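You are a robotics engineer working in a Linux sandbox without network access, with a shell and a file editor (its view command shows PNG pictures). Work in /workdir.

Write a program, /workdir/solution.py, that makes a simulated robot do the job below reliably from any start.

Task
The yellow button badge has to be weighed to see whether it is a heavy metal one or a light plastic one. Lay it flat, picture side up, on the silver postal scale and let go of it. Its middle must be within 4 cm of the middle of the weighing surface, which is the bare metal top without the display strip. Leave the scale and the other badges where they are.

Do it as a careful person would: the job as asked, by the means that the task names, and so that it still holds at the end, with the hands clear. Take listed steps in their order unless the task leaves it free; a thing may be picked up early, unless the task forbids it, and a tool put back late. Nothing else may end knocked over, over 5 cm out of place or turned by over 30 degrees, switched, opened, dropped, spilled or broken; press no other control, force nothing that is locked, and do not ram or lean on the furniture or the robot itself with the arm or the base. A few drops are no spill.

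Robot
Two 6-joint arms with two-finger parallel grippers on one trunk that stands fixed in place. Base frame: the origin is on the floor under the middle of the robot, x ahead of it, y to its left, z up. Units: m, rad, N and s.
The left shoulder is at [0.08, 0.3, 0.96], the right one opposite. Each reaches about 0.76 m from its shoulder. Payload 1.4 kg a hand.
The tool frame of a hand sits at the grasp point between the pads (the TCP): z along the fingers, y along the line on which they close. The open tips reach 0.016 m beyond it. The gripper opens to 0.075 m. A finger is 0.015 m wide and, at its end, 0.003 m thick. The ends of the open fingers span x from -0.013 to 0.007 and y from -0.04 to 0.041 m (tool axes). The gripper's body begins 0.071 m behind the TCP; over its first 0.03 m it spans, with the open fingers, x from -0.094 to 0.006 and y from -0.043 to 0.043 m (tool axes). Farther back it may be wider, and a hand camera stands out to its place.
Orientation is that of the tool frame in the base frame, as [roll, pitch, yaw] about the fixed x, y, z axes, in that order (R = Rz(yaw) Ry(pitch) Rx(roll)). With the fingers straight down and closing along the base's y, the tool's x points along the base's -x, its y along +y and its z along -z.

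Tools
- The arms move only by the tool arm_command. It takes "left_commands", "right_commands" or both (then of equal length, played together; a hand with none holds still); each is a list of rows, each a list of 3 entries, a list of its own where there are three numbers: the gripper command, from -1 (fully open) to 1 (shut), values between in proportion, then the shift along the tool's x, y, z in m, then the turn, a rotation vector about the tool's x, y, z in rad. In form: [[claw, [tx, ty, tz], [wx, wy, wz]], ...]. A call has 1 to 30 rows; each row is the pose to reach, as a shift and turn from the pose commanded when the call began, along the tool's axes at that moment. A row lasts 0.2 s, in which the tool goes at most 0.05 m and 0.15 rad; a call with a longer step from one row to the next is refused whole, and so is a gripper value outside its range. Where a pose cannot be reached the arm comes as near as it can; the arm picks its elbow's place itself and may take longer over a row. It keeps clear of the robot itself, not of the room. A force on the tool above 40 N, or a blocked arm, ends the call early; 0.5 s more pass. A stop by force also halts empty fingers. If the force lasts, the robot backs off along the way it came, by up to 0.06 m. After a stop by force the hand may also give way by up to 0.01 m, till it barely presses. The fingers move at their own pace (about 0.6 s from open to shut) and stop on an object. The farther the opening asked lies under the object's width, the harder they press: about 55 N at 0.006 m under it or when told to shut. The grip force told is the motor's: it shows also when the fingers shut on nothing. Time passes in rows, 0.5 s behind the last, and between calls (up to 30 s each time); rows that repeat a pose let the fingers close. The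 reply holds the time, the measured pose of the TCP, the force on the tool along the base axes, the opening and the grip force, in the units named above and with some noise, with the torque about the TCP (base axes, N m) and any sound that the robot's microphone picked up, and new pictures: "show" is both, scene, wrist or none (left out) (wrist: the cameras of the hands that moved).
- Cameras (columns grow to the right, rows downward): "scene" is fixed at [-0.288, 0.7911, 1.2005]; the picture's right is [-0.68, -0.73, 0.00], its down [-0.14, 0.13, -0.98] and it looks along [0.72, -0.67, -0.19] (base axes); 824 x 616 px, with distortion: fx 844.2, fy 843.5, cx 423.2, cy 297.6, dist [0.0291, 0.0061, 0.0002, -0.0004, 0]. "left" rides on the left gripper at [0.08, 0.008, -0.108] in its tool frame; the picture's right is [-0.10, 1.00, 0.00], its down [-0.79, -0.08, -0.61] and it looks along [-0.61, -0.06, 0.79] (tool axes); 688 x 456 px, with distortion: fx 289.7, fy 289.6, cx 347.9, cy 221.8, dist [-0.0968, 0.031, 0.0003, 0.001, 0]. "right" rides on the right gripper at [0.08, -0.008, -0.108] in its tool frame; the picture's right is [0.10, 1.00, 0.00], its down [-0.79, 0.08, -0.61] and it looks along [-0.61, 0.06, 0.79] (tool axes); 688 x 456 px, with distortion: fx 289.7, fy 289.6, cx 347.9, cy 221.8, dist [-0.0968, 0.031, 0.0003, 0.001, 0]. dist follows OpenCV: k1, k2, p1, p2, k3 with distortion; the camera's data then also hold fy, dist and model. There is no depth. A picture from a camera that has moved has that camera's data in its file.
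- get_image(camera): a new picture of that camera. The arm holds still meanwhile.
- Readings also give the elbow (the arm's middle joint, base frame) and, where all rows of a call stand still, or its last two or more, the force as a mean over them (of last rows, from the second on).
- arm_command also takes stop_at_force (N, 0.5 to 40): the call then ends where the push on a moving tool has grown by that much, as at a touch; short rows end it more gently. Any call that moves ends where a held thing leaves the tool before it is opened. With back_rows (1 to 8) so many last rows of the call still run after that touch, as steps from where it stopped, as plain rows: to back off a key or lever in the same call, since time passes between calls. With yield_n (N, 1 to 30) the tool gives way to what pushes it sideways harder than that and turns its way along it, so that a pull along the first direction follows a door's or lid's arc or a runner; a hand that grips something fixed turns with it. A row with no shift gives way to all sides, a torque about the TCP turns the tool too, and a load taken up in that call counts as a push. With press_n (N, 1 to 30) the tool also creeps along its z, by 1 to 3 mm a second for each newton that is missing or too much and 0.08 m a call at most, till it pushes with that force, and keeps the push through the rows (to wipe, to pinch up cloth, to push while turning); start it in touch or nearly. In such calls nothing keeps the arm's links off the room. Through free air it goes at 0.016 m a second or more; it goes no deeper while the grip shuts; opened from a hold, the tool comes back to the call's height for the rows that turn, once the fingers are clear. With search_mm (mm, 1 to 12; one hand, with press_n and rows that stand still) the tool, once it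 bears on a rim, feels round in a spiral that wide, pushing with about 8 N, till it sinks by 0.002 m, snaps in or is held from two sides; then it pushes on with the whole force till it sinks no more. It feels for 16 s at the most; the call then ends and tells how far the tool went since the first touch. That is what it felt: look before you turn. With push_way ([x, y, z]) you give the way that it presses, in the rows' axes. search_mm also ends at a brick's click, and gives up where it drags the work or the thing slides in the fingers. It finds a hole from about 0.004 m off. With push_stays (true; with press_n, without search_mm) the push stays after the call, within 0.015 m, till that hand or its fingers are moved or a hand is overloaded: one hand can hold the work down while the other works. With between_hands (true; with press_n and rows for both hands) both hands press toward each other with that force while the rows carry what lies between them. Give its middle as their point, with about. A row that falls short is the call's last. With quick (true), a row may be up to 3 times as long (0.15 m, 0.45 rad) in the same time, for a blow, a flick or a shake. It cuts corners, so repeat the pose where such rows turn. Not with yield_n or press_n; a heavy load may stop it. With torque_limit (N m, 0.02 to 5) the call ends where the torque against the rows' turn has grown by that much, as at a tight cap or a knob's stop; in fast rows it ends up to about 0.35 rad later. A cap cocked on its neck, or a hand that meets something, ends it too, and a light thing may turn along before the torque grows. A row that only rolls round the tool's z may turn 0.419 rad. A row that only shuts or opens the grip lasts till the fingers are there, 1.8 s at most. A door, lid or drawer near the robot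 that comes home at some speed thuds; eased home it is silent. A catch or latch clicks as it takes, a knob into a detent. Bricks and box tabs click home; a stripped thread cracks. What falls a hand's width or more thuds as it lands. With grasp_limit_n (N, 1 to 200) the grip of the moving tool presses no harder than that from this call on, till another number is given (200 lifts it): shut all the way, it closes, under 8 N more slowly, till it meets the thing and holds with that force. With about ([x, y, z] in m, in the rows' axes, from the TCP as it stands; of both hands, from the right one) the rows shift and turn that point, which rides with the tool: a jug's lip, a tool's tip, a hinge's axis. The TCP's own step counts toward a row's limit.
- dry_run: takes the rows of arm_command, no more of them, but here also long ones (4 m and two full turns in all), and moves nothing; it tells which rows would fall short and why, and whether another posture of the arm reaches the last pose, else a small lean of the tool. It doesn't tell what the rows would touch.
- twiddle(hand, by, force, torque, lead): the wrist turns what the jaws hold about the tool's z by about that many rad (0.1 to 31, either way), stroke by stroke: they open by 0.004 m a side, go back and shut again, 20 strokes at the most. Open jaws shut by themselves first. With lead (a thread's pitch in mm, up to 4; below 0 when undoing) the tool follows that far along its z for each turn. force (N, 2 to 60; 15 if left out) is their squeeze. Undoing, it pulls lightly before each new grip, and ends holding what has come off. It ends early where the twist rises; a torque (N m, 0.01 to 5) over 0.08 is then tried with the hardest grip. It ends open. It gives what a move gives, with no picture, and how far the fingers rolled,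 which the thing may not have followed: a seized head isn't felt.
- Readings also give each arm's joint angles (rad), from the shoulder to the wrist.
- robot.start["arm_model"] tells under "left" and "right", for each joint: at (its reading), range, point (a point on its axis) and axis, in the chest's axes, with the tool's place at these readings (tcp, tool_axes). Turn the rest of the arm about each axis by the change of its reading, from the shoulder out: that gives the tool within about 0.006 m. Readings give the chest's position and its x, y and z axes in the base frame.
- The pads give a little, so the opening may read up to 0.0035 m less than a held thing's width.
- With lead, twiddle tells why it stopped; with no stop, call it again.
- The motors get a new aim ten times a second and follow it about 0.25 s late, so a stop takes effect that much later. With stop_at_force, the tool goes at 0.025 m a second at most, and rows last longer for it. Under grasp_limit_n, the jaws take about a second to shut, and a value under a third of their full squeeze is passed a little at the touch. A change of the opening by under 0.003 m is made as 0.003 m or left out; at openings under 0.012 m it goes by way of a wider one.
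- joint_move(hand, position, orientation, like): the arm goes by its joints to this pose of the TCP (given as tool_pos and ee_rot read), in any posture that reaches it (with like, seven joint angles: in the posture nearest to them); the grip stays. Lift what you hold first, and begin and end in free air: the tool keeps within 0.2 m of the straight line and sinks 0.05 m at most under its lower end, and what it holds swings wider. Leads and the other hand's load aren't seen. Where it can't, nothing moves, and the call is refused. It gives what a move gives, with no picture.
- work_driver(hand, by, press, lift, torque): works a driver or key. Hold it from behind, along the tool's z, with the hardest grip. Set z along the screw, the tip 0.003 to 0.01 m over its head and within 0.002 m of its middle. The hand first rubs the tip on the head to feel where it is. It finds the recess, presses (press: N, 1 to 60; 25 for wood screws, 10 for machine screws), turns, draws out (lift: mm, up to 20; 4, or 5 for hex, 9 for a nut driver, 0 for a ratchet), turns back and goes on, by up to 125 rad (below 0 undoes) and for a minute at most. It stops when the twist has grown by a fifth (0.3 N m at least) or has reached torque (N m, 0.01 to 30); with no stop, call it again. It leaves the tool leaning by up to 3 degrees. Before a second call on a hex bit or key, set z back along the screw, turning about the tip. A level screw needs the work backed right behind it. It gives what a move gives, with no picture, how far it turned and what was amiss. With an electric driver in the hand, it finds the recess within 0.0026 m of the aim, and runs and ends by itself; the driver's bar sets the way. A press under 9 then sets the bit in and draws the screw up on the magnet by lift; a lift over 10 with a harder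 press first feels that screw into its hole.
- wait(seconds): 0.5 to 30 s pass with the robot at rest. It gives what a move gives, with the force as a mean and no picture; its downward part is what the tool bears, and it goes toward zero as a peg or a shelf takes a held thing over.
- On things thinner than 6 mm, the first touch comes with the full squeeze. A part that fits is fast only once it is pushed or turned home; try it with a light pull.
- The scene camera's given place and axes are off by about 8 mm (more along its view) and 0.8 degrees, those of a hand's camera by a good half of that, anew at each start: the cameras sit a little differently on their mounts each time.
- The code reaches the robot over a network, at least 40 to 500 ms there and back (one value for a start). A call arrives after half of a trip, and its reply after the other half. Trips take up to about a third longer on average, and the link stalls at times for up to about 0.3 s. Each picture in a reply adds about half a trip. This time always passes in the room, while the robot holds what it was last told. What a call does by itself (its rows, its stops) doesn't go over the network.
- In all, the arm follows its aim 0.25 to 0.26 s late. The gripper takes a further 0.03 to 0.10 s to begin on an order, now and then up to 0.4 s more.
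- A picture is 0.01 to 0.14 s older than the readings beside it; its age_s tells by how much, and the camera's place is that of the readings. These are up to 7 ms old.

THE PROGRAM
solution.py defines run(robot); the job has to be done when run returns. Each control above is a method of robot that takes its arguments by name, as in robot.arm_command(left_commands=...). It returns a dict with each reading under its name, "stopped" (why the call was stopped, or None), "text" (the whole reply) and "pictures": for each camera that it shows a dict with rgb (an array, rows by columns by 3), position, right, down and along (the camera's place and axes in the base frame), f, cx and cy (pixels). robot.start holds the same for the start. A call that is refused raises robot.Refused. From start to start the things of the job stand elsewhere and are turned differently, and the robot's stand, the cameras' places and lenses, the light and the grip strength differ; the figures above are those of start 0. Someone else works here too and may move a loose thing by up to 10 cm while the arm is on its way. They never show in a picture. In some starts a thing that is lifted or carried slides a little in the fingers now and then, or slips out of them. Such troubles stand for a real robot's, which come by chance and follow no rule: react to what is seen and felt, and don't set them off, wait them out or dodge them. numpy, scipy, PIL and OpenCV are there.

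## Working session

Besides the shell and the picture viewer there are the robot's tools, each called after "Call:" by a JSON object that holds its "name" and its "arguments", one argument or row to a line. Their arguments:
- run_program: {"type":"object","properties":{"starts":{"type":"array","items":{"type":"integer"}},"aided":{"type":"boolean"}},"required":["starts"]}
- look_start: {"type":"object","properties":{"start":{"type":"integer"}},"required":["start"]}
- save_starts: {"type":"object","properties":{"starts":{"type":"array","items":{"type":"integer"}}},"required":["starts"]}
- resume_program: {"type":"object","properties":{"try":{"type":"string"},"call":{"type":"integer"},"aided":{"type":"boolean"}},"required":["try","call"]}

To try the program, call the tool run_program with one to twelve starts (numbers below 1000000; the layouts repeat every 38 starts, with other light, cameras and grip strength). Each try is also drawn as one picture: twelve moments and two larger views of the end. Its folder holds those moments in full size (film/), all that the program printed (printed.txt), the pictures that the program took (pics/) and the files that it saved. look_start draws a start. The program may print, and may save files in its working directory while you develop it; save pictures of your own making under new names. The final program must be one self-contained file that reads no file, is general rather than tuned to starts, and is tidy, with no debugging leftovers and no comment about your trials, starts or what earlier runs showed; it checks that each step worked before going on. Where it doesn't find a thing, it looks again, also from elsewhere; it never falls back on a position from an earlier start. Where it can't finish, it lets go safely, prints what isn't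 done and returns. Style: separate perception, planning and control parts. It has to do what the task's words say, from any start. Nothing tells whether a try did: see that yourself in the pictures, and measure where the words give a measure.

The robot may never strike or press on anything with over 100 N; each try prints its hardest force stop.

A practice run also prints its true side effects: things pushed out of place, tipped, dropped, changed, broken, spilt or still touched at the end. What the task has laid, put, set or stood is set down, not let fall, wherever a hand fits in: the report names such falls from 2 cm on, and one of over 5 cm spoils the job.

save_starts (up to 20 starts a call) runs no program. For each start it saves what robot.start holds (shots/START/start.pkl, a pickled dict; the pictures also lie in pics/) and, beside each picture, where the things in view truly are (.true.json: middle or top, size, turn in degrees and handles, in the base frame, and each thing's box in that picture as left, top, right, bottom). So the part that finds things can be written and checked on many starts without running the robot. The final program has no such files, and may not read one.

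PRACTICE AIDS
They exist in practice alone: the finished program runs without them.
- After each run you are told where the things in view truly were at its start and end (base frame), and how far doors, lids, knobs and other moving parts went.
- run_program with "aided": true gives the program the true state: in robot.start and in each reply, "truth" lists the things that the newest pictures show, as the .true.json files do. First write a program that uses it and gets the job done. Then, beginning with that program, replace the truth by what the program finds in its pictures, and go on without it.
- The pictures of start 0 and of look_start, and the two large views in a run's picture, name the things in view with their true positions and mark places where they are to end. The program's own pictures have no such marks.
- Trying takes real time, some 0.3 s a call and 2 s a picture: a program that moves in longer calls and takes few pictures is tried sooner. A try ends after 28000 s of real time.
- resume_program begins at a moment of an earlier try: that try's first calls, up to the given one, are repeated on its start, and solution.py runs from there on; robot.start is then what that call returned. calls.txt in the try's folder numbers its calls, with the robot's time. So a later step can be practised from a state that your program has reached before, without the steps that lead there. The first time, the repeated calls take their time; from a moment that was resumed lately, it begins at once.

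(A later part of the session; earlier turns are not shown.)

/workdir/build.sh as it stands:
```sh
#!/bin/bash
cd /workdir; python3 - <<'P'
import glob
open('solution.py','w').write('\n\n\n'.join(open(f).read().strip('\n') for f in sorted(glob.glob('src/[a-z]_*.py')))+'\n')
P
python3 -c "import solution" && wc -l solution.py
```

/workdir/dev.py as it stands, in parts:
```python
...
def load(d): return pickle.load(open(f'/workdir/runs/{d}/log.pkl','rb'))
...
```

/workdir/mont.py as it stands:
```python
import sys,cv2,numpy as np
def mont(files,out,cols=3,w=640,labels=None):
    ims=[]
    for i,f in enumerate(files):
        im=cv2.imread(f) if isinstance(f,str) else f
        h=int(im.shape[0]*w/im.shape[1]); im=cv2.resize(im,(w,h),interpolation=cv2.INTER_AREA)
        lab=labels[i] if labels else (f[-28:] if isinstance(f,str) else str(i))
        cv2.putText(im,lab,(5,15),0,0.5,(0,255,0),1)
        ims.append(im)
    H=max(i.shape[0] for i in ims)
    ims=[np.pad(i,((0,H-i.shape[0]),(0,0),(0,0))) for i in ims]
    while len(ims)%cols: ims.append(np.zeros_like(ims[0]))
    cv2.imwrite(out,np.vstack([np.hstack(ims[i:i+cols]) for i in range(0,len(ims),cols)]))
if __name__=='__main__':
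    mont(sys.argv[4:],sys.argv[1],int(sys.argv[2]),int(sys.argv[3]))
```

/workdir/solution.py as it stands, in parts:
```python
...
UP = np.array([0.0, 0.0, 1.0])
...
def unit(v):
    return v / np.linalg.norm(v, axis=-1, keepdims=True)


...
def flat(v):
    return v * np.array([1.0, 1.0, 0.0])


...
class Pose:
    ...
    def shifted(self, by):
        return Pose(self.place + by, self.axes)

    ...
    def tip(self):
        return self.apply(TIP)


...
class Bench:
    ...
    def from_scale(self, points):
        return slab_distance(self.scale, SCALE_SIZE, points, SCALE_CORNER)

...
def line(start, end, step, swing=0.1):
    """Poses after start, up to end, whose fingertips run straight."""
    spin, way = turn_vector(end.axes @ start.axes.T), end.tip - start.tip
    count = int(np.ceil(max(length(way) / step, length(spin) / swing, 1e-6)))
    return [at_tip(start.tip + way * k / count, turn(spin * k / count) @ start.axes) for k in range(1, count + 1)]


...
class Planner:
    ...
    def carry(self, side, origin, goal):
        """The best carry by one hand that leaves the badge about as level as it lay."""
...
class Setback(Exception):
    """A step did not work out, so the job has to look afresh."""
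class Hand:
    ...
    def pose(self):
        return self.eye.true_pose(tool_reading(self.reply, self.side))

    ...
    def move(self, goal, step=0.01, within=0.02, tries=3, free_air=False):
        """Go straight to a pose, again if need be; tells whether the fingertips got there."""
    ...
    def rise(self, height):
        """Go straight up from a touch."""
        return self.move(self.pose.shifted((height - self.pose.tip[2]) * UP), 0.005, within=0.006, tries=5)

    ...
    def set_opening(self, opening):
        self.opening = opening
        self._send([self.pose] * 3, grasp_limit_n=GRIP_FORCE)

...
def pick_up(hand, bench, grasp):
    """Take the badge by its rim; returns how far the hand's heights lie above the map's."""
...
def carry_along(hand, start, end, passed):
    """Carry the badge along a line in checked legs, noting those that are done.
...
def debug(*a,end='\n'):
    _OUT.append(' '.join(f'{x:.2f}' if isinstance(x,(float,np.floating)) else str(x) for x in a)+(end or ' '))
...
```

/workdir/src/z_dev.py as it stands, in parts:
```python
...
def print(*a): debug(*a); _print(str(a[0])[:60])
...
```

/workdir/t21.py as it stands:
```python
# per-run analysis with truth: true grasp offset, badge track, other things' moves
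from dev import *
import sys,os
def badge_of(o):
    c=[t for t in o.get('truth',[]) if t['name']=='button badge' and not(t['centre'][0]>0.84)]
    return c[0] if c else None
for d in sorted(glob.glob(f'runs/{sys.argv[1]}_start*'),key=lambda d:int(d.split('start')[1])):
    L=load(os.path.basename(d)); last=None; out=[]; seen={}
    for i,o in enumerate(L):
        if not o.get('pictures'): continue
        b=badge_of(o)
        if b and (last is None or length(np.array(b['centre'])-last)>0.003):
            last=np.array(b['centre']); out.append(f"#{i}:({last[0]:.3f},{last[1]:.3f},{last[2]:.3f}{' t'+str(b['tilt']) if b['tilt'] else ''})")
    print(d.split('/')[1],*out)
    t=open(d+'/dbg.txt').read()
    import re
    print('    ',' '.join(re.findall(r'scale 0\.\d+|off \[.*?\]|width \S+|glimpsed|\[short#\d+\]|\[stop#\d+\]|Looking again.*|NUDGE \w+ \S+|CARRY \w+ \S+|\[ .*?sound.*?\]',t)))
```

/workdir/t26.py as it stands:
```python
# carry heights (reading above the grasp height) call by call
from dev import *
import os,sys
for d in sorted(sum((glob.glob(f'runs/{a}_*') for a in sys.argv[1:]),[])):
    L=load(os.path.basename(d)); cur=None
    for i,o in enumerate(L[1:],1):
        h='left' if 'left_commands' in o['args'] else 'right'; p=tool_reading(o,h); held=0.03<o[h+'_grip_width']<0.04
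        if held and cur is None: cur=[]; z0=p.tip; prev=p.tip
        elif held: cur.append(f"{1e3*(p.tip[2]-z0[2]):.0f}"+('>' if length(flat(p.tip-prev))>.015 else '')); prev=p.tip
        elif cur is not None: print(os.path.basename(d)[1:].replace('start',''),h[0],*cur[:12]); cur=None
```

```bash
cd /workdir && cat src/g_job.py
```

```text
# ---------------------------------------------------------------------------
# The job
# ---------------------------------------------------------------------------

MOST_MOVES = 12
WELL_ON_PAN = 0.03
# Lookouts: distance of the fingertips from the arm's base, their height over the shoulder and the
# hand's lean; then, for the left arm and mirrored for the right, bearings from the base and headings.
LOOKOUTS = [(0.30, 0.14, 28, [(25, 10), (-30, -30), (0, -12)]),
            (0.40, 0.14, 32, [(15, -15), (-35, -10), (-10, -35)]),
            (0.36, 0.08, 20, [(25, 0), (-35, -35), (-5, 10)])]


class Job:
    def __init__(self, robot):
        self.hands = {side: Hand(robot, side) for side in SIDES}
        self.top = None
        self.safe_height = max(hand.pose.tip[2] for hand in self.hands.values()) + TRAVEL_HEIGHT

    def lookouts(self, hand, plan):
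        distance, height, lean, ways = plan
        arm, mirror = hand.arm, DEG if hand.side == "left" else -DEG
        return [at_tip(arm.base + distance * bearing(mirror * angle) + (arm.shoulder[1] + height) * UP,
                       hand_axes(mirror * heading, lean * DEG)) for angle, heading in ways]

    def withdraw(self):
        """Take both hands up and back, open, out of the cameras' way."""
        for hand in self.hands.values():
            hand.travel(self.lookouts(hand, LOOKOUTS[0])[-1], self.safe_height)
            if hand.opening < FULL_OPENING:
                hand.set_opening(FULL_OPENING)

    def survey(self):
        """Map the bench, from further lookouts if the first don't show badge and scale."""
        self.withdraw()
        views = []
        for plan in LOOKOUTS:
            for hand in self.hands.values():
                replies = []
                for pose in self.lookouts(hand, plan):
                    hand.travel(pose, self.safe_height)
                    replies.append(hand.picture())
                views += [hand.eye.view(reply) for reply in replies]
            bench = map_bench(views, self.top)
            if bench is not None:
                self.top, self.safe_height = bench.top, bench.top + TRAVEL_HEIGHT
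                return bench
        return None

    def work(self):
        """Move the badge till a survey shows it on the pan; returns what is left undone, if anything."""
        arms, tried = {side: hand.arm for side, hand in self.hands.items()}, []
        while True:
            bench = self.survey()
            if bench is None:
                return "the yellow badge or the scale was not found"
            debug("\nbadge", 1e3 * bench.badge, "pan", 1e3 * bench.pan)
            if length(flat(bench.badge - bench.pan)) < WELL_ON_PAN:
                return None
            if len(tried) == MOST_MOVES:
                return "the yellow badge could not be brought onto the pan"
            move = Planner(bench, arms, tried).next_move()
            if move is None:
                return "no hand can get at the yellow badge"
            debug(describe(move, arms))
            tried.append(move.pose)
            try:
                (carry_out if isinstance(move, Carry) else nudge_out)(self.hands[move.side], bench, move)
            except Setback as setback:
                print(f"Looking again: {setback}")


def run(robot):
    try:
        undone = Job(robot).work()
    except Setback as setback:
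        undone = str(setback)
    print(f"Not done: {undone}." if undone else "Done: the yellow badge lies on the scale.")
```

Call:
{"name": "run_program", "arguments": {
  "starts": [27,4,23,0,24,52,8,65,42,61,38,63],
  "aided": true
}}

```text
start 27: the program ran to its end; ended at 184 s after 110 calls; force stops 0; side effects: none; picture: runs/013_start27/film.png
truly, at the start (base frame, m): button badge middle [0.737, 0.185, 0.883], turned 132.0 degrees; postal scale pan top [0.602, -0.032, 0.898], turned 90.0 degrees; badge blank middle [0.6, 0.32, 0.883], turned 100.0 degrees; badge blank middle [0.6, 0.375, 0.883], turned 50.0 degrees; badge blank middle [0.6, 0.43, 0.883], turned 0.0 degrees; rubber stamp middle [0.67, 0.288, 0.919], turned -90.0 degrees; postal scale middle [0.62, -0.032, 0.889], turned 90.0 degrees; postal scale tare button middle [0.706, 0.023, 0.899], slid to -0.0 (shut 0.0, open 0.002)
truly, at the end (base frame, m): button badge middle [0.603, -0.026, 0.901], turned 101.0 degrees; postal scale pan top [0.602, -0.032, 0.898], turned 90.0 degrees; badge blank middle [0.6, 0.32, 0.883], turned 100.0 degrees; badge blank middle [0.6, 0.375, 0.883], turned 50.0 degrees; badge blank middle [0.6, 0.43, 0.883], turned 0.0 degrees; rubber stamp middle [0.67, 0.288, 0.919], turned -90.0 degrees; postal scale middle [0.62, -0.032, 0.889], turned 90.0 degrees
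truly, parts that move: postal scale tare button slides from 0 (shut) to 2 (open) mm: -0 at the start, -0 to -0 on the way, -0 at the end
Done: the yellow badge lies on the scale.

start 4: the program ran to its end; ended at 206 s after 111 calls; force stops 0; side effects: none; picture: runs/013_start4/film.png
truly, at the start (base frame, m): button badge middle [0.678, -0.012, 0.883], turned 104.0 degrees; postal scale pan top [0.646, -0.15, 0.898], turned 90.0 degrees; badge blank middle [0.55, 0.32, 0.883], turned 100.0 degrees; badge blank middle [0.55, 0.375, 0.883], turned 50.0 degrees; badge blank middle [0.55, 0.43, 0.883], turned 0.0 degrees; postal scale middle [0.664, -0.15, 0.889], turned 90.0 degrees; rubber stamp middle [0.714, 0.17, 0.919], turned -90.0 degrees; band shirt middle [0.771, -0.475, 0.885], its own corners [[0.653, -0.335, 0.882], [0.882, -0.334, 0.882], [0.723, -0.421, 0.883], [0.818, -0.421, 0.885]], 33% lying open; postal scale tare button middle [0.75, -0.095, 0.899], slid to -0.0 (shut 0.0, open 0.002)
truly, at the end (base frame, m): button badge middle [0.645, -0.151, 0.901], turned 88.0 degrees; postal scale pan top [0.646, -0.15, 0.898], turned 90.0 degrees; badge blank middle [0.55, 0.32, 0.883], turned 100.0 degrees; badge blank middle [0.55, 0.375, 0.883], turned 50.0 degrees; badge blank middle [0.55, 0.43, 0.883], turned 0.0 degrees; postal scale middle [0.664, -0.15, 0.889], turned 90.0 degrees; rubber stamp middle [0.714, 0.17, 0.919], turned -90.0 degrees
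truly, parts that move: postal scale tare button slides from 0 (shut) to 2 (open) mm: -0 at the start, -0 to -0 on the way, -0 at the end
Done: the yellow badge lies on the scale.

start 23: the program ran to its end; ended at 146 s after 78 calls; force stops 0; side effects: none; picture: runs/013_start23/film.png
truly, at the start (base frame, m): button badge middle [0.728, 0.223, 0.883], turned 174.0 degrees; postal scale pan top [0.602, 0.049, 0.898], turned 90.0 degrees; badge blank middle [0.6, 0.32, 0.883], turned 100.0 degrees; badge blank middle [0.6, 0.375, 0.883], turned 50.0 degrees; badge blank middle [0.6, 0.43, 0.883], turned 0.0 degrees; rubber stamp middle [0.67, 0.369, 0.919], turned -90.0 degrees; postal scale middle [0.62, 0.049, 0.889], turned 90.0 degrees; postal scale tare button middle [0.706, 0.104, 0.899], slid to -0.0 (shut 0.0, open 0.002)
truly, at the end (base frame, m): button badge middle [0.603, 0.049, 0.901], turned 155.0 degrees; postal scale pan top [0.602, 0.049, 0.898], turned 90.0 degrees; badge blank middle [0.6, 0.32, 0.883], turned 100.0 degrees; badge blank middle [0.6, 0.375, 0.883], turned 50.0 degrees; badge blank middle [0.6, 0.43, 0.883], turned 0.0 degrees; rubber stamp middle [0.67, 0.369, 0.919], turned -90.0 degrees; postal scale middle [0.62, 0.049, 0.889], turned 90.0 degrees
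truly, parts that move: postal scale tare button slides from 0 (shut) to 2 (open) mm: -0 at the start, -0 to -0 on the way, -0 at the end
Done: the yellow badge lies on the scale.

start 0: the program ran to its end; ended at 182 s after 112 calls; force stops 0; side effects: none; picture: runs/013_start0/film.png
truly, at the start (base frame, m): button badge middle [0.696, 0.239, 0.883], turned 49.0 degrees; postal scale pan top [0.602, -0.01, 0.898], turned 90.0 degrees; badge blank middle [0.6, 0.37, 0.883], turned 100.0 degrees; badge blank middle [0.6, 0.425, 0.883], turned 50.0 degrees; badge blank middle [0.6, 0.48, 0.883], turned 0.0 degrees; rubber stamp middle [0.67, 0.31, 0.919], turned -90.0 degrees; postal scale middle [0.62, -0.01, 0.889], turned 90.0 degrees; postal scale tare button middle [0.706, 0.045, 0.899], slid to -0.0 (shut 0.0, open 0.002); band shirt middle [0.821, -0.425, 0.885], its own corners [[0.703, -0.285, 0.882], [0.932, -0.284, 0.882], [0.773, -0.371, 0.883], [0.868, -0.371, 0.885]], 33% lying open; open disc mailer middle [0.64, -0.67, 0.888], turned -90.0 degrees
truly, at the end (base frame, m): button badge middle [0.604, -0.007, 0.901], turned 6.0 degrees; postal scale pan top [0.602, -0.01, 0.898], turned 90.0 degrees; badge blank middle [0.6, 0.37, 0.883], turned 100.0 degrees; badge blank middle [0.6, 0.425, 0.883], turned 50.0 degrees; rubber stamp middle [0.67, 0.31, 0.919], turned -90.0 degrees; badge blank middle [0.6, 0.48, 0.883], turned 0.0 degrees
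truly, parts that move: postal scale tare button slides from 0 (shut) to 2 (open) mm: -0 at the start, -0 to -0 on the way, -0 at the end
Done: the yellow badge lies on the scale.

start 24: the program ran to its end; ended at 159 s after 88 calls; force stops 0; side effects: none; picture: runs/013_start24/film.png
truly, at the start (base frame, m): button badge middle [0.585, 0.196, 0.883], turned 172.0 degrees; postal scale pan top [0.602, -0.018, 0.898], turned 90.0 degrees; badge blank middle [0.6, 0.42, 0.883], turned 100.0 degrees; badge blank middle [0.6, 0.475, 0.883], turned 50.0 degrees; rubber stamp middle [0.67, 0.302, 0.919], turned -90.0 degrees; badge blank middle [0.6, 0.53, 0.883], turned 0.0 degrees; postal scale middle [0.62, -0.018, 0.889], turned 90.0 degrees; open disc mailer middle [0.64, -0.62, 0.888], turned -90.0 degrees; postal scale tare button middle [0.706, 0.037, 0.899], slid to -0.0 (shut 0.0, open 0.002); band shirt middle [0.821, -0.375, 0.885], its own corners [[0.703, -0.235, 0.882], [0.932, -0.234, 0.882], [0.773, -0.321, 0.883], [0.868, -0.321, 0.885]], 33% lying open
truly, at the end (base frame, m): button badge middle [0.611, -0.011, 0.901], turned 155.0 degrees; postal scale pan top [0.602, -0.018, 0.898], turned 90.0 degrees; badge blank middle [0.6, 0.42, 0.883], turned 100.0 degrees; rubber stamp middle [0.67, 0.302, 0.919], turned -90.0 degrees; badge blank middle [0.6, 0.475, 0.883], turned 50.0 degrees; badge blank middle [0.6, 0.53, 0.883], turned 0.0 degrees; postal scale middle [0.62, -0.018, 0.889], turned 90.0 degrees
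truly, parts that move: postal scale tare button slides from 0 (shut) to 2 (open) mm: -0 at the start, -0 to -0 on the way, -0 at the end
Done: the yellow badge lies on the scale.

start 52: the program ran to its end; ended at 167 s after 94 calls; force stops 0; side effects: none; picture: runs/013_start52/film.png
truly, at the start (base frame, m): button badge middle [0.522, 0.206, 0.883], turned -30.0 degrees; postal scale pan top [0.511, -0.1, 0.898], turned 90.0 degrees; rubber stamp middle [0.579, 0.22, 0.919], turned -90.0 degrees; badge blank middle [0.55, 0.48, 0.883], turned 0.0 degrees; postal scale middle [0.529, -0.1, 0.889], turned 90.0 degrees; postal scale tare button middle [0.615, -0.045, 0.899], slid to -0.0 (shut 0.0, open 0.002); band shirt middle [0.771, -0.425, 0.885], its own corners [[0.653, -0.285, 0.882], [0.882, -0.284, 0.882], [0.723, -0.371, 0.883], [0.818, -0.371, 0.885]], 33% lying open; open disc mailer middle [0.59, -0.67, 0.888], turned -90.0 degrees
truly, at the end (base frame, m): button badge middle [0.506, -0.103, 0.901], turned -71.0 degrees; postal scale pan top [0.511, -0.1, 0.898], turned 90.0 degrees; badge blank middle [0.55, 0.37, 0.883], turned 100.0 degrees; rubber stamp middle [0.579, 0.22, 0.919], turned -90.0 degrees; badge blank middle [0.55, 0.425, 0.883], turned 50.0 degrees; postal scale middle [0.529, -0.1, 0.889], turned 90.0 degrees; badge blank middle [0.55, 0.48, 0.883], turned 0.0 degrees; postal scale tare button middle [0.615, -0.045, 0.899], slid to -0.0 (shut 0.0, open 0.002)
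truly, parts that move: postal scale tare button slides from 0 (shut) to 2 (open) mm: -0 at the start, -0 to -0 on the way, -0 at the end; badge press lever turns from -62 (shut) to 0 (open) degrees: -62 at the start, -62 to -62 on the way, -62 at the end
Looking again: the badge is not where it was
Done: the yellow badge lies on the scale.

start 8: the program ran to its end; ended at 121 s after 74 calls; force stops 0; side effects: none; picture: runs/013_start8/film.png
truly, at the start (base frame, m): button badge middle [0.582, 0.076, 0.883], turned -39.0 degrees; postal scale pan top [0.626, -0.05, 0.898], turned 90.0 degrees; badge blank middle [0.55, 0.42, 0.883], turned 100.0 degrees; badge blank middle [0.55, 0.475, 0.883], turned 50.0 degrees; badge blank middle [0.55, 0.53, 0.883], turned 0.0 degrees; rubber stamp middle [0.694, 0.27, 0.919], turned -90.0 degrees; postal scale middle [0.644, -0.05, 0.889], turned 90.0 degrees; open disc mailer middle [0.59, -0.62, 0.888], turned -90.0 degrees; band shirt middle [0.771, -0.375, 0.885], its own corners [[0.653, -0.235, 0.882], [0.882, -0.234, 0.882], [0.723, -0.321, 0.883], [0.818, -0.321, 0.885]], 33% lying open; postal scale tare button middle [0.73, 0.005, 0.899], slid to -0.0 (shut 0.0, open 0.002); open disc mailer flap middle [0.692, -0.62, 0.978], turned to 105.0 degrees (shut 0.0, open 115.0)
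truly, at the end (base frame, m): button badge middle [0.63, -0.047, 0.901], turned 14.0 degrees; postal scale pan top [0.626, -0.05, 0.898], turned 90.0 degrees; badge blank middle [0.55, 0.42, 0.883], turned 100.0 degrees; badge blank middle [0.55, 0.475, 0.883], turned 50.0 degrees; badge blank middle [0.55, 0.53, 0.883], turned 0.0 degrees; rubber stamp middle [0.694, 0.27, 0.919], turned -90.0 degrees; postal scale middle [0.644, -0.05, 0.889], turned 90.0 degrees
truly, parts that move: postal scale tare button slides from 0 (shut) to 2 (open) mm: -0 at the start, -0 to -0 on the way, -0 at the end; open disc mailer flap turns from 0 (shut) to 115 (open) degrees: 105 at the start, 105 to 105 on the way, 105 at the end
Done: the yellow badge lies on the scale.

start 65: the program ran to its end; ended at 207 s after 119 calls; force stops 0; side effects: none; picture: runs/013_start65/film.png
truly, at the start (base frame, m): button badge middle [0.737, 0.185, 0.883], turned 132.0 degrees; postal scale pan top [0.602, -0.032, 0.898], turned 90.0 degrees; badge blank middle [0.6, 0.32, 0.883], turned 100.0 degrees; rubber stamp middle [0.67, 0.288, 0.919], turned -90.0 degrees; postal scale middle [0.62, -0.032, 0.889], turned 90.0 degrees; postal scale tare button middle [0.706, 0.023, 0.899], slid to -0.0 (shut 0.0, open 0.002)
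truly, at the end (base frame, m): button badge middle [0.602, -0.022, 0.901], turned 118.0 degrees; postal scale pan top [0.602, -0.032, 0.898], turned 90.0 degrees; badge blank middle [0.6, 0.32, 0.883], turned 100.0 degrees; badge blank middle [0.6, 0.375, 0.883], turned 50.0 degrees; badge blank middle [0.6, 0.43, 0.883], turned 0.0 degrees; rubber stamp middle [0.67, 0.288, 0.919], turned -90.0 degrees; postal scale middle [0.62, -0.032, 0.889], turned 90.0 degrees
truly, parts that move: postal scale tare button slides from 0 (shut) to 2 (open) mm: -0 at the start, -0 to -0 on the way, -0 at the end; badge press lever turns from -62 (shut) to 0 (open) degrees: -62 at the start, -62 to -62 on the way, -62 at the end
Done: the yellow badge lies on the scale.

start 42: the program ran to its end; ended at 199 s after 120 calls; force stops 0; side effects: none; picture: runs/013_start42/film.png
truly, at the start (base frame, m): button badge middle [0.678, -0.012, 0.883], turned 104.0 degrees; postal scale pan top [0.646, -0.15, 0.898], turned 90.0 degrees; postal scale middle [0.664, -0.15, 0.889], turned 90.0 degrees; rubber stamp middle [0.714, 0.17, 0.919], turned -90.0 degrees; postal scale tare button middle [0.75, -0.095, 0.899], slid to -0.0 (shut 0.0, open 0.002); band shirt middle [0.771, -0.475, 0.885], its own corners [[0.653, -0.335, 0.882], [0.882, -0.334, 0.882], [0.723, -0.421, 0.883], [0.818, -0.421, 0.885]], 33% lying open
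truly, at the end (base frame, m): button badge middle [0.644, -0.151, 0.901], turned 89.0 degrees; postal scale pan top [0.646, -0.15, 0.898], turned 90.0 degrees; badge blank middle [0.55, 0.32, 0.883], turned 100.0 degrees; badge blank middle [0.55, 0.375, 0.883], turned 50.0 degrees; badge blank middle [0.55, 0.43, 0.883], turned 0.0 degrees; postal scale middle [0.664, -0.15, 0.889], turned 90.0 degrees; rubber stamp middle [0.714, 0.17, 0.919], turned -90.0 degrees
truly, parts that move: postal scale tare button slides from 0 (shut) to 2 (open) mm: -0 at the start, -0 to -0 on the way, -0 at the end
Done: the yellow badge lies on the scale.

start 61: the program ran to its end; ended at 149 s after 81 calls; force stops 0; side effects: none; picture: runs/013_start61/film.png
truly, at the start (base frame, m): button badge middle [0.728, 0.223, 0.883], turned 174.0 degrees; postal scale pan top [0.602, 0.049, 0.898], turned 90.0 degrees; badge blank middle [0.6, 0.32, 0.883], turned 100.0 degrees; badge blank middle [0.6, 0.375, 0.883], turned 50.0 degrees; badge blank middle [0.6, 0.43, 0.883], turned 0.0 degrees; rubber stamp middle [0.67, 0.369, 0.919], turned -90.0 degrees; postal scale middle [0.62, 0.049, 0.889], turned 90.0 degrees; postal scale tare button middle [0.706, 0.104, 0.899], slid to -0.0 (shut 0.0, open 0.002)
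truly, at the end (base frame, m): button badge middle [0.602, 0.048, 0.901], turned 156.0 degrees; postal scale pan top [0.602, 0.049, 0.898], turned 90.0 degrees; badge blank middle [0.6, 0.32, 0.883], turned 100.0 degrees; badge blank middle [0.6, 0.375, 0.883], turned 50.0 degrees; badge blank middle [0.6, 0.43, 0.883], turned 0.0 degrees; rubber stamp middle [0.67, 0.369, 0.919], turned -90.0 degrees; postal scale middle [0.62, 0.049, 0.889], turned 90.0 degrees
truly, parts that move: postal scale tare button slides from 0 (shut) to 2 (open) mm: -0 at the start, -0 to -0 on the way, -0 at the end
Done: the yellow badge lies on the scale.

start 38: the program ran to its end; ended at 134 s after 74 calls; force stops 0; side effects: none; picture: runs/013_start38/film.png
truly, at the start (base frame, m): button badge middle [0.696, 0.239, 0.883], turned 49.0 degrees; postal scale pan top [0.602, -0.01, 0.898], turned 90.0 degrees; badge blank middle [0.6, 0.48, 0.883], turned 0.0 degrees; rubber stamp middle [0.67, 0.31, 0.919], turned -90.0 degrees; postal scale middle [0.62, -0.01, 0.889], turned 90.0 degrees; postal scale tare button middle [0.706, 0.045, 0.899], slid to -0.0 (shut 0.0, open 0.002); band shirt middle [0.821, -0.425, 0.885], its own corners [[0.703, -0.285, 0.882], [0.932, -0.284, 0.882], [0.773, -0.371, 0.883], [0.868, -0.371, 0.885]], 33% lying open; open disc mailer middle [0.64, -0.67, 0.888], turned -90.0 degrees
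truly, at the end (base frame, m): button badge middle [0.606, -0.01, 0.901], turned -15.0 degrees; postal scale pan top [0.602, -0.01, 0.898], turned 90.0 degrees; badge blank middle [0.6, 0.37, 0.883], turned 100.0 degrees; badge blank middle [0.6, 0.425, 0.883], turned 50.0 degrees; rubber stamp middle [0.67, 0.31, 0.919], turned -90.0 degrees; badge blank middle [0.6, 0.48, 0.883], turned 0.0 degrees
truly, parts that move: postal scale tare button slides from 0 (shut) to 2 (open) mm: -0 at the start, -0 to -0 on the way, -0 at the end
Done: the yellow badge lies on the scale.

start 63: the program ran to its end; ended at 351 s after 218 calls; force stops 0; side effects: none; picture: runs/013_start63/film.png
truly, at the start (base frame, m): button badge middle [0.649, 0.202, 0.883], turned 130.0 degrees; postal scale pan top [0.642, -0.1, 0.898], turned 90.0 degrees; badge blank middle [0.6, 0.37, 0.883], turned 100.0 degrees; badge blank middle [0.6, 0.425, 0.883], turned 50.0 degrees; badge blank middle [0.6, 0.48, 0.883], turned 0.0 degrees; rubber stamp middle [0.71, 0.22, 0.919], turned -90.0 degrees; postal scale middle [0.66, -0.1, 0.889], turned 90.0 degrees; postal scale tare button middle [0.746, -0.045, 0.899], slid to -0.0 (shut 0.0, open 0.002); open disc mailer middle [0.64, -0.67, 0.888], turned -90.0 degrees; band shirt middle [0.821, -0.425, 0.885], its own corners [[0.703, -0.285, 0.882], [0.932, -0.284, 0.882], [0.773, -0.371, 0.883], [0.868, -0.371, 0.885]], 33% lying open
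truly, at the end (base frame, m): button badge middle [0.64, -0.099, 0.901], turned 124.0 degrees; postal scale pan top [0.642, -0.1, 0.898], turned 90.0 degrees; badge blank middle [0.6, 0.37, 0.883], turned 100.0 degrees; badge blank middle [0.6, 0.425, 0.883], turned 50.0 degrees; badge blank middle [0.6, 0.48, 0.883], turned 0.0 degrees; rubber stamp middle [0.71, 0.22, 0.919], turned -90.0 degrees; postal scale middle [0.66, -0.1, 0.889], turned 90.0 degrees
truly, parts that move: postal scale tare button slides from 0 (shut) to 2 (open) mm: -0 at the start, -0 to -0 on the way, -0 at the end
Looking again: stopped in row 3 (left hand): the held thing 
Looking again: stopped in row 3 (right hand): the held thing
Done: the yellow badge lies on the scale.
```

```bash
cd /workdir; python t21.py 013 2>&1 | tail -40; python t26.py 013 2>&1 | tail -30; cat runs/013_start63/dbg.txt; cat runs/013_start63/printed.txt
```

```text
013_start0 #0:(0.696,0.239,0.883) #46:(0.674,0.223,0.883) #102:(0.604,-0.007,0.901)
     scale 0.78 NUDGE left 1.62 glimpsed scale 0.79 CARRY left 1.35 off [ 0.  -0.1  0. ] width 36.60 scale 0.80
013_start4 #0:(0.678,-0.012,0.883) #45:(0.626,0.004,0.883) #101:(0.645,-0.151,0.901)
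     scale 0.77 NUDGE left 1.89 scale 0.77 CARRY right 1.28 off [ 1.1 -0.3  0. ] width 35.80 scale 0.76
013_start8 #0:(0.582,0.076,0.883) #64:(0.630,-0.047,0.901)
     scale 0.80 CARRY left 1.21 off [ 4.2 -0.4  0. ] width 36.70 scale 0.84
013_start23 #0:(0.728,0.223,0.883) #68:(0.603,0.049,0.901)
     scale 0.80 CARRY left 1.04 off [1.5 0.3 0. ] width 36.90 scale 0.82
013_start24 #0:(0.585,0.196,0.883) #78:(0.611,-0.011,0.901)
     scale 0.67 CARRY left 1.64 off [-4.6  0.9  0. ] off [-0.2  0.2  0. ] width 36.70 scale 0.71
013_start27 #0:(0.737,0.185,0.883) #46:(0.688,0.176,0.883) #100:(0.603,-0.026,0.901)
     scale 0.78 NUDGE left 1.05 glimpsed glimpsed scale 0.79 CARRY left 1.55 off [-1.1  0.4  0. ] width 35.70 scale 0.81
013_start38 #0:(0.696,0.239,0.883) #64:(0.606,-0.010,0.901)
     scale 0.77 CARRY left 0.77 off [ 1.7 -0.8  0. ] width 36.60 scale 0.75
013_start42 #0:(0.678,-0.012,0.883) #50:(0.624,0.004,0.883) #110:(0.644,-0.151,0.901)
     scale 0.83 NUDGE left 1.88 scale 0.84 CARRY right 1.31 off [2.1 0.4 0. ] width 35.80 scale 0.80
013_start52 #0:(0.522,0.206,0.883) #23:(0.493,0.302,0.883) #84:(0.506,-0.103,0.901)
     scale 0.72 CARRY left 1.64 Looking again: the badge is not where it was scale 0.82 CARRY left 1.64 off [4.2 0.  0. ] width 36.90 scale 0.83
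013_start61 #0:(0.728,0.223,0.883) #71:(0.602,0.048,0.901)
     scale 0.84 CARRY left 1.02 off [0.6 0.8 0. ] width 36.70 scale 0.84
013_start63 #0:(0.649,0.202,0.883) #53:(0.538,0.053,0.883) #96:(0.554,0.018,0.883) #149:(0.542,0.092,0.883) #208:(0.640,-0.099,0.901)
     scale 0.76 CARRY left 1.67 off [3.9 0.1 0. ] width 35.80 [stop#47] Looking again: stopped in row 3 (left hand): the held thing left the tool; the commanded pose is now the measured one scale 0.75 CARRY right 1.64 off [-1.   0.1  0. ] width 36.20 [stop#90] Looking again: stopped in row 3 (right hand): the held thing left the tool; the commanded pose is now the measured one scale 0.78 CARRY left 1.55 glimpsed off [-0.2  0.1  0. ] width 35.80 scale 0.77 CARRY right 1.64 off [ 0.5 -0.5  0. ] width 35.80 scale 0.80
013_start65 #0:(0.737,0.185,0.883) #53:(0.695,0.163,0.883) #109:(0.602,-0.022,0.901)
     scale 0.79 NUDGE left 1.09 scale 0.82 CARRY left 1.50 off [-2.4  0.4  0. ] width 36.80 scale 0.82
13_0 l 21 32 30 13 27 33> 31> 30> 33> 38> 34 29>
13_23 l 17 20 20 30 32 27> 31> 30> 30> 29> 32> 28>
13_24 l 8 22 28 44 30 29 30> 31> 31> 30> 30> 30>
13_27 l 29 14 30 29 29> 30> 28> 41> 32 29> 30> 26
13_38 l 15 19 26 31 31 30> 30> 30> 29> 31> 31> 41>
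13_4 r 12 18 29 30 30 30> 30> 29> 30> 31 29 26
13_42 r 13 25 26 33 28> 32> 29> 30> 30 27 28 25
13_52 l 6 30 33 32> 33> 30> 30> 31> 31> 31> 31> 31>
13_61 l 27 8 29 35 30> 30> 30> 31> 31> 29> 29 31
13_63 l 11 23 25 34 31> 31> 30> 31> 30> 30> 15 15
13_63 r 14 21 24 34 30 29
13_63 l 10 19 28 33 30 30> 30> 32> 18 8 5 3
13_63 r 15 23 24 27 34> 28> 30> 29> 31> 36> 36 31
13_65 l 31 15 26 34 27> 31> 30> 29> 30> 43> 36 31
13_8 l 15 29 21 25 33 34> 37> 31 29> 32> 28 25
#6 #8 #10 #12 #14 #16 scale 0.76 0.41
cand [0.7 0.2] 0.25 0.86 
badge [643.6 204.4 879.6] pan [638.  -96.  897.6]
CARRY left 1.67 (0.642,0.205) r0.589 aside 0 lean 39 roll 0 spare 26 -> (0.538,0.061) r0.535 aside 0 lean 39 roll 0 spare 78 corners 2
#18 sight [-0.5  1.  -1.4] miss 0.14
#22 sight [ 3.7  0.6 -4. ] miss 0.37
#24 sight [ 6.2  0.2 -6.5] miss 0.94
touch [ 4.   1.2 -3.4 -3.5 -3.8 -3.9] [ 0.9 -0.4] [1.9, -0.3, 6.7]
#33 sight [ 11.   -0.8 -10.4] miss 0.81
off [3.9 0.1 0. ]
width 35.80
leg 3 leg 0 leg 0 leg 0 leg 0 leg 0 leg -1 [stop#47] Looking again: stopped in row 3 (left hand): the held thing left the tool; the commanded pose is now the measured one
#53 #55 #57 #59 #61 #63 scale 0.75 0.38
cand [0.7 0.2] 0.25 0.98 cand [0.8 0.5] 0.13 0.28 
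badge [536.2  57.7 879.6] pan [638.  -96.  897.6]
CARRY right 1.64 (0.535,0.056) r0.594 aside -0 lean 42 roll 0 spare 58 -> (0.636,-0.097) r0.611 aside 0 lean 42 roll 0 spare 35 corners 2
#65 sight [1.9 5.8 3.3] miss 0.32
#70 sight [-0.3  5.   6.5] miss 1.04
#74 sight [-0.2  5.1  6.4] miss 0.05
touch [ 6.   0.5 -0.   0.4 -0. ] [0.4 0.6] [0.1, 0.0, 6.2]
#82 sight [-0.6  5.1  6.6] miss 0.61
off [-1.   0.1  0. ]
width 36.20
leg 0 leg -1 [stop#90] Looking again: stopped in row 3 (right hand): the held thing left the tool; the commanded pose is now the measured one
#96 #98 #100 #102 #104 #106 scale 0.78 0.38
cand [0.7 0.2] 0.25 0.92 cand [0.8 0.5] 0.16 0.41 
badge [553.7  22.3 879.6] pan [638.  -96.  897.6]
CARRY left 1.55 (0.553,0.024) r0.565 aside -30 lean 39 roll 0 spare 31 -> (0.538,0.101) r0.518 aside -0 lean 39 roll 0 spare 94 corners 2
#108 sight [-0.9  4.6  0.1] miss 0.01
#112 sight [ 0.9  3.4 -2.3] miss 0.74
#114 sight [ 1.8  1.9 -4.4] miss 0.92
touch [10.2  5.9  4.1 -2.  -3.5 -3.4 -3.7 -3.9] [ 0.  -0.2] [-5.0, 4.1, 5.7]
#124 glimpsed
off [-0.2  0.1  0. ]
width 35.80
leg 3 leg 0 leg 0 leg 0 leg 1 touch [4.4 2.7 1.1 1.1 1.  0.7] [ 3.5 -1.1] [1.2, -0.5, 4.3]
#149 #151 #153 #155 #157 #159 scale 0.77 0.38
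cand [0.7 0.2] 0.25 0.98 cand [0.8 0.5] 0.13 0.44 
badge [539.   95.8 879.6] pan [638.  -96.  897.6]
CARRY right 1.64 (0.537,0.094) r0.619 aside 0 lean 42 roll 0 spare 34 -> (0.636,-0.097) r0.611 aside 0 lean 42 roll 0 spare 36 corners 2
#161 sight [2.4 7.  3.5] miss 0.34
#165 sight [-0.3  5.3  6.8] miss 0.75
#169 sight [-0.5  4.1  8. ] miss 1.36
touch [12.7  9.3  5.2  0.4 -0.2 -0.9 -1.1] [0.1 0.9] [2.3, 2.4, 6.2]
#181 sight [0.3 4.9 7.2] miss 0.35
off [ 0.5 -0.5  0. ]
width 35.80
leg -3 leg 4 leg -2 leg 1 leg -1 leg 1 leg 1 leg 0 touch [ 6.4 -1.  -1.1 -1.7 -1.5] [3.7 1.2] [10.1, 4.4, 4.3]
#208 #210 #212 #214 #216 #218 scale 0.80 0.38
cand [0.7 0.2] 0.24 0.99 cand [0.8 0.5] 0.13 0.41 cand [0.8 0.5] 0.13 0.45 
badge [641.8 -96.9 897.6] pan [638.  -96.  897.6]
Done: the yellow badge lies on the scale.
Looking again: stopped in row 3 (left hand): the held thing 
Looking again: stopped in row 3 (right hand): the held thing
Done: the yellow badge lies on the scale.
```

View /workdir/runs/013_start63/film.png

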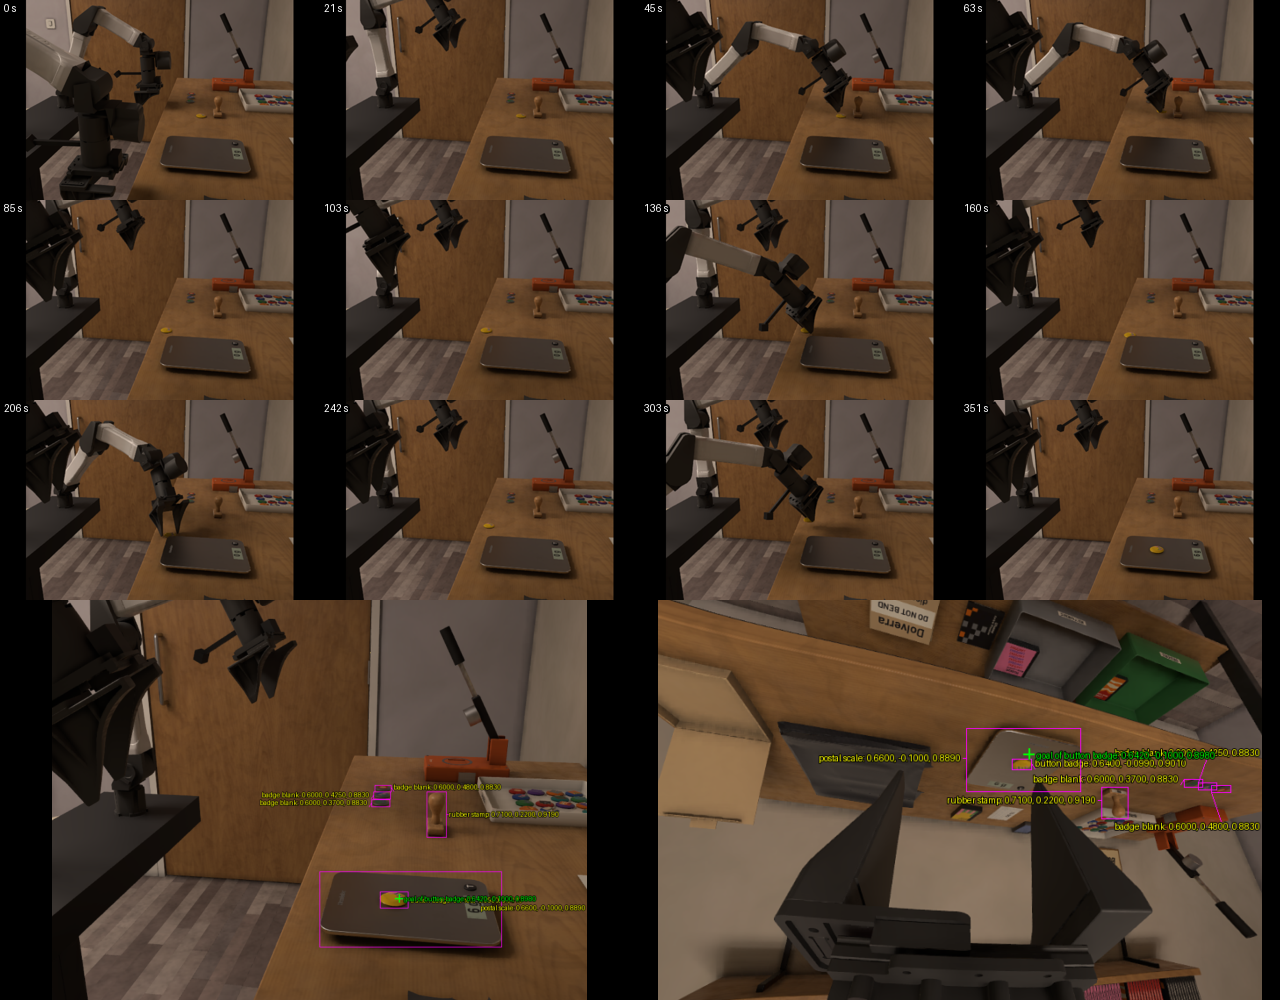

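```bash
cd /workdir && cat dev.py | head -80; python - <<'E'
import pickle,numpy as np
np.set_printoptions(precision=4,suppress=True,linewidth=170)
L=pickle.load(open('runs/013_start63/log.pkl','rb'))
for rng,s in ((range(33,50),'left'),(range(82,93),'right')):
  for i in rng:
    r=L[i]; print(i,round(r['time'],1),np.array(r[s+'_tool_pos']),r[s+'_grip_width'],r[s+'_gripper_force'],r[s+'_force'],len(r['args'][s+'_commands']) if s+'_commands' in r['args'] else None,r['stopped'])
E
```

```text
import glob,pickle,numpy as np,cv2
from mont import mont
np.set_printoptions(precision=2,suppress=True,linewidth=170)
for _f in sorted(glob.glob('/workdir/src/[a-y]_*.py')): exec(compile(open(_f).read(),_f,'exec'))
S4=[0,1,2,4,6,7,8,9,14,19,25,27]
def load(d): return pickle.load(open(f'/workdir/runs/{d}/log.pkl','rb'))
def truth(o):
    T={}
    for t in o['truth']:
        if t['name']=='button badge' and t['centre'][0]>0.84 and t['centre'][2]>0.8855: continue
        T.setdefault(t['name'],t)
    return T
def views4(s):
    L=load(f'004_start{s}'); eye={h:HandEye(h,L[0]) for h in SIDES}; V=[]
    R=[(h,o) for o in L[1:] for h in SIDES if h in o.get('pictures',{})]
    for h,o in R[:5]: eye[h].calibrate_seat(o)
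    for h,o in R: v=eye[h].view(o); v.reply=o; v.side=h; V.append(v)
    return V,eye
def bgr(im,g=0.75): return (255*(im[...,::-1]/255.)**g).astype(np.uint8)
def debug(*a): print(*[f'{x:.2f}' if isinstance(x,(float,np.floating)) else x for x in a],end=' ')
def hmap(B):
    im=cv2.applyColorMap(np.uint8(np.clip(B.heights/0.1,0,1)**.6*255),cv2.COLORMAP_JET); im[B.bare_around>0]=(60,90,120); im[B.bare_around>0.05]=(80,130,170)
    P=map_points(B.top); im[B.from_scale(P)<0]=(200,200,200); im[length(flat(P-B.badge))<.019]=(0,255,255); im[length(flat(P-B.pan))<.008]=(0,150,0)
    return im[::-1,::-1].copy()
def describe(m,arms):
    if m is None: return 'NONE'
    def st(p):
        a=p.axes[:,2]; h=np.arctan2(a[1],a[0])-arms[m.side].heading_to(p.tip); l=np.arccos(-a[2]); r=np.arcsin(p.axes[2,1]/np.sin(l))
        return f"({p.tip[0]:.3f},{p.tip[1]:.3f}) r{length(flat(p.tip)-arms[m.side].base):.3f} aside {h/DEG:.0f} lean {l/DEG:.0f} roll {r/DEG:.0f} spare {1e3*arms[m.side].spare_reach(p):.0f}"
    if isinstance(m,Carry): return f"CARRY {m.side} {m.merit:.2f} {st(m.pose)} -> {st(m.release)} corners {len(m.path)}"
    return f"NUDGE {m.side} {m.merit:.2f} {st(m.pose)} way {m.way}"
def calls(run,lo,hi):
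    L=load(run)
    for i in range(lo,min(hi,len(L))):
        o=L[i]; k=o['args']; h='left' if 'left_commands' in k else 'right'; p=tool_reading(o,h); rows=k[h+'_commands']
        print(i,h[0],f"t{o['time']:.1f} n{len(rows)} c{rows[-1][0]:.1f} d",1e3*tool_reading(L[i-1],h).axes@rows[-1][1],'tip',1e3*p.tip,'F',o[h+'_force'],'w',o[h+'_grip_width'],*[f'{a}={k[a]}' for a in k if a in('press_n','show')],(o['stopped'] or '')[:60],*[l[:150] for l in o['text'].split('\n') if not l.startswith(('left_','right_','time','chest','picture','Picture')) and 'joints allow' not in l and l and 'truth' not in l and '.png' not in l])
    return L
def pics(run,idx,out='tmp/a.png',cols=3,w=600,crop=None):
    L=load(run); ims=[]
    for i in idx:
        for c,p in L[i]['pictures'].items():
            im=bgr(p['rgb']); im=im if crop is None else im[crop[1]:crop[3],crop[0]:crop[2]]; ims.append(im[::-1,::-1].copy())
    mont(ims,out,cols,w,labels=[str(i) for i in idx]*3)
def replay(run,upto=None):
    """views with the eye state as in the run"""
    L=load(run); eye={h:HandEye(h,L[0]) for h in SIDES}; V={}; pend=[]
    I=[i for i in range(1,len(L)) if 'show' in L[i]['args'] and (upto is None or i<=upto)]
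    for n,i in enumerate(I):
        h='left' if 'left_commands' in L[i]['args'] else 'right'
        eye[h].calibrate_seat(L[i]); pend.append((h,i))
        if n<6 and n%3!=2: continue
        for h,j in pend: V[j]=eye[h].view(L[j]); V[j].reply=L[j]; V[j].side=h
        pend=[]
    return L,V,eye
33 56.4 [0.6439 0.2053 0.8873] 0.0531 0.1 [2.8, -0.1, 5.8] 1 None
34 58.7 [0.6481 0.2039 0.8869] 0.0358 20.9 [-1.9, 0.2, 2.6] 3 None
35 61.0 [0.6419 0.205  0.8983] 0.0358 20.8 [-5.1, 0.7, -0.8] 8 None
36 62.8 [0.6469 0.2041 0.9096] 0.0358 20.7 [-3.2, 0.2, -1.1] 6 None
37 64.0 [0.6478 0.2036 0.912 ] 0.0358 20.4 [2.2, -0.2, -1.2] 3 None
38 65.3 [0.6364 0.2008 0.9207] 0.0357 20.4 [1.2, 1.3, -0.4] 3 None
39 66.5 [0.6248 0.1889 0.9178] 0.0357 20.3 [6.9, -1.4, 2.0] 3 None
40 67.9 [0.6119 0.1734 0.9176] 0.0357 20.3 [7.3, -1.8, 0.4] 4 None
41 69.4 [0.5965 0.1516 0.9175] 0.0357 20.3 [6.5, -1.5, 0.8] 4 None
42 71.0 [0.5787 0.123  0.9177] 0.0357 20.2 [5.0, -1.0, -0.6] 5 None
43 72.9 [0.5539 0.0894 0.9172] 0.0357 20.1 [6.7, -2.1, 0.8] 6 None
44 74.5 [0.5339 0.0627 0.9168] 0.0357 20.7 [4.4, -2.1, 0.0] 5 None
45 76.5 [0.5325 0.0629 0.9018] 0.0357 19.8 [3.2, -1.6, 1.1] 7 None
46 77.8 [0.5345 0.0623 0.9022] 0.0357 19.7 [-1.3, 0.1, 1.3] 3 None
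47 79.6 [0.5339 0.0627 0.894 ] 0.017 0.1 [5.5, -2.5, 0.7] 3 stopped in row 3 (left hand): the held thing left the tool; the commanded pose is now the measured one
48 82.0 [0.5335 0.0621 1.0035] 0.0 30.0 [-5.2, 2.2, -2.5] 9 None
49 85.0 [0.3598 0.3002 1.1162] 0.0 30.1 [-1.2, -1.2, -3.3] 12 None
82 137.8 [0.5303 0.0588 0.904 ] 0.0522 0.0 [0.4, 0.3, 5.3] 1 None
83 140.0 [0.5328 0.0611 0.904 ] 0.0362 21.0 [-0.5, -1.1, 1.8] 3 None
84 142.0 [0.5298 0.0587 0.9182] 0.0362 20.7 [-5.0, -3.8, -2.6] 7 None
85 143.6 [0.5319 0.0606 0.9256] 0.0362 20.4 [-1.8, -2.2, -1.6] 5 None
86 144.9 [0.5331 0.0606 0.928 ] 0.0362 20.2 [5.4, 4.1, 0.1] 3 None
87 146.1 [0.5342 0.0525 0.938 ] 0.0362 20.5 [4.7, 3.9, 0.4] 3 None
88 147.2 [0.5327 0.0468 0.9342] 0.0362 20.8 [8.8, 6.3, 2.1] 2 None
89 148.4 [0.5414 0.0348 0.9329] 0.0362 20.4 [4.9, 2.6, 0.5] 3 None
90 150.2 [0.5501 0.0199 0.9314] 0.0178 0.0 [-8.3, -5.0, -2.5] 3 stopped in row 3 (right hand): the held thing left the tool; the commanded pose is now the measured one
91 151.2 [0.5506 0.0195 0.9319] 0.0 40.8 [-2.4, -1.5, -1.4] None None
92 153.0 [0.5502 0.018  1.0108] 0.0 40.6 [-6.4, -4.2, -3.8] 6 None
```

```bash
cd /workdir && cat > exp6.py <<'E'

# ---- experiment: let go of the badge over the scale's edge once
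_carry_out=carry_out
_state={'done':False}
def carry_out(hand,bench,carry):
    if _state['done'] or bench.from_scale(carry.release.tip)>0 or bench.from_scale(carry.pose.tip)<0.03: return _carry_out(hand,bench,carry)
    _state['done']=True
    rng=np.random.default_rng(int(abs(_LOG[0]['left_tool_pos'][0]*1e4+_LOG[0]['pictures']['left']['f']*1e3)))
    d=rng.uniform(0.000,0.018)
    lift=pick_up(hand,bench,carry.pose)*UP
    corners=[c.shifted(lift) for c in carry.path]
    hand.rise(corners[0].tip[2])
    for a,b in zip(corners,corners[1:]):
        P=[p for p in line(a,b,0.001,0.05) if bench.from_scale(p.tip+0.002*unit(flat(p.axes[:,2])))>d]
        carry_along(hand,a,P[-1],[])
    hand.move(P[-1],within=0.002)
    debug('DROP at',1e3*d)
    hand.set_opening(0.045)
    raise Setback('dropped on purpose')
E
./build.sh; cat exp6.py >> solution.py; python -c "import ast;ast.parse(open('solution.py').read())"
```

```text
1307 solution.py
```

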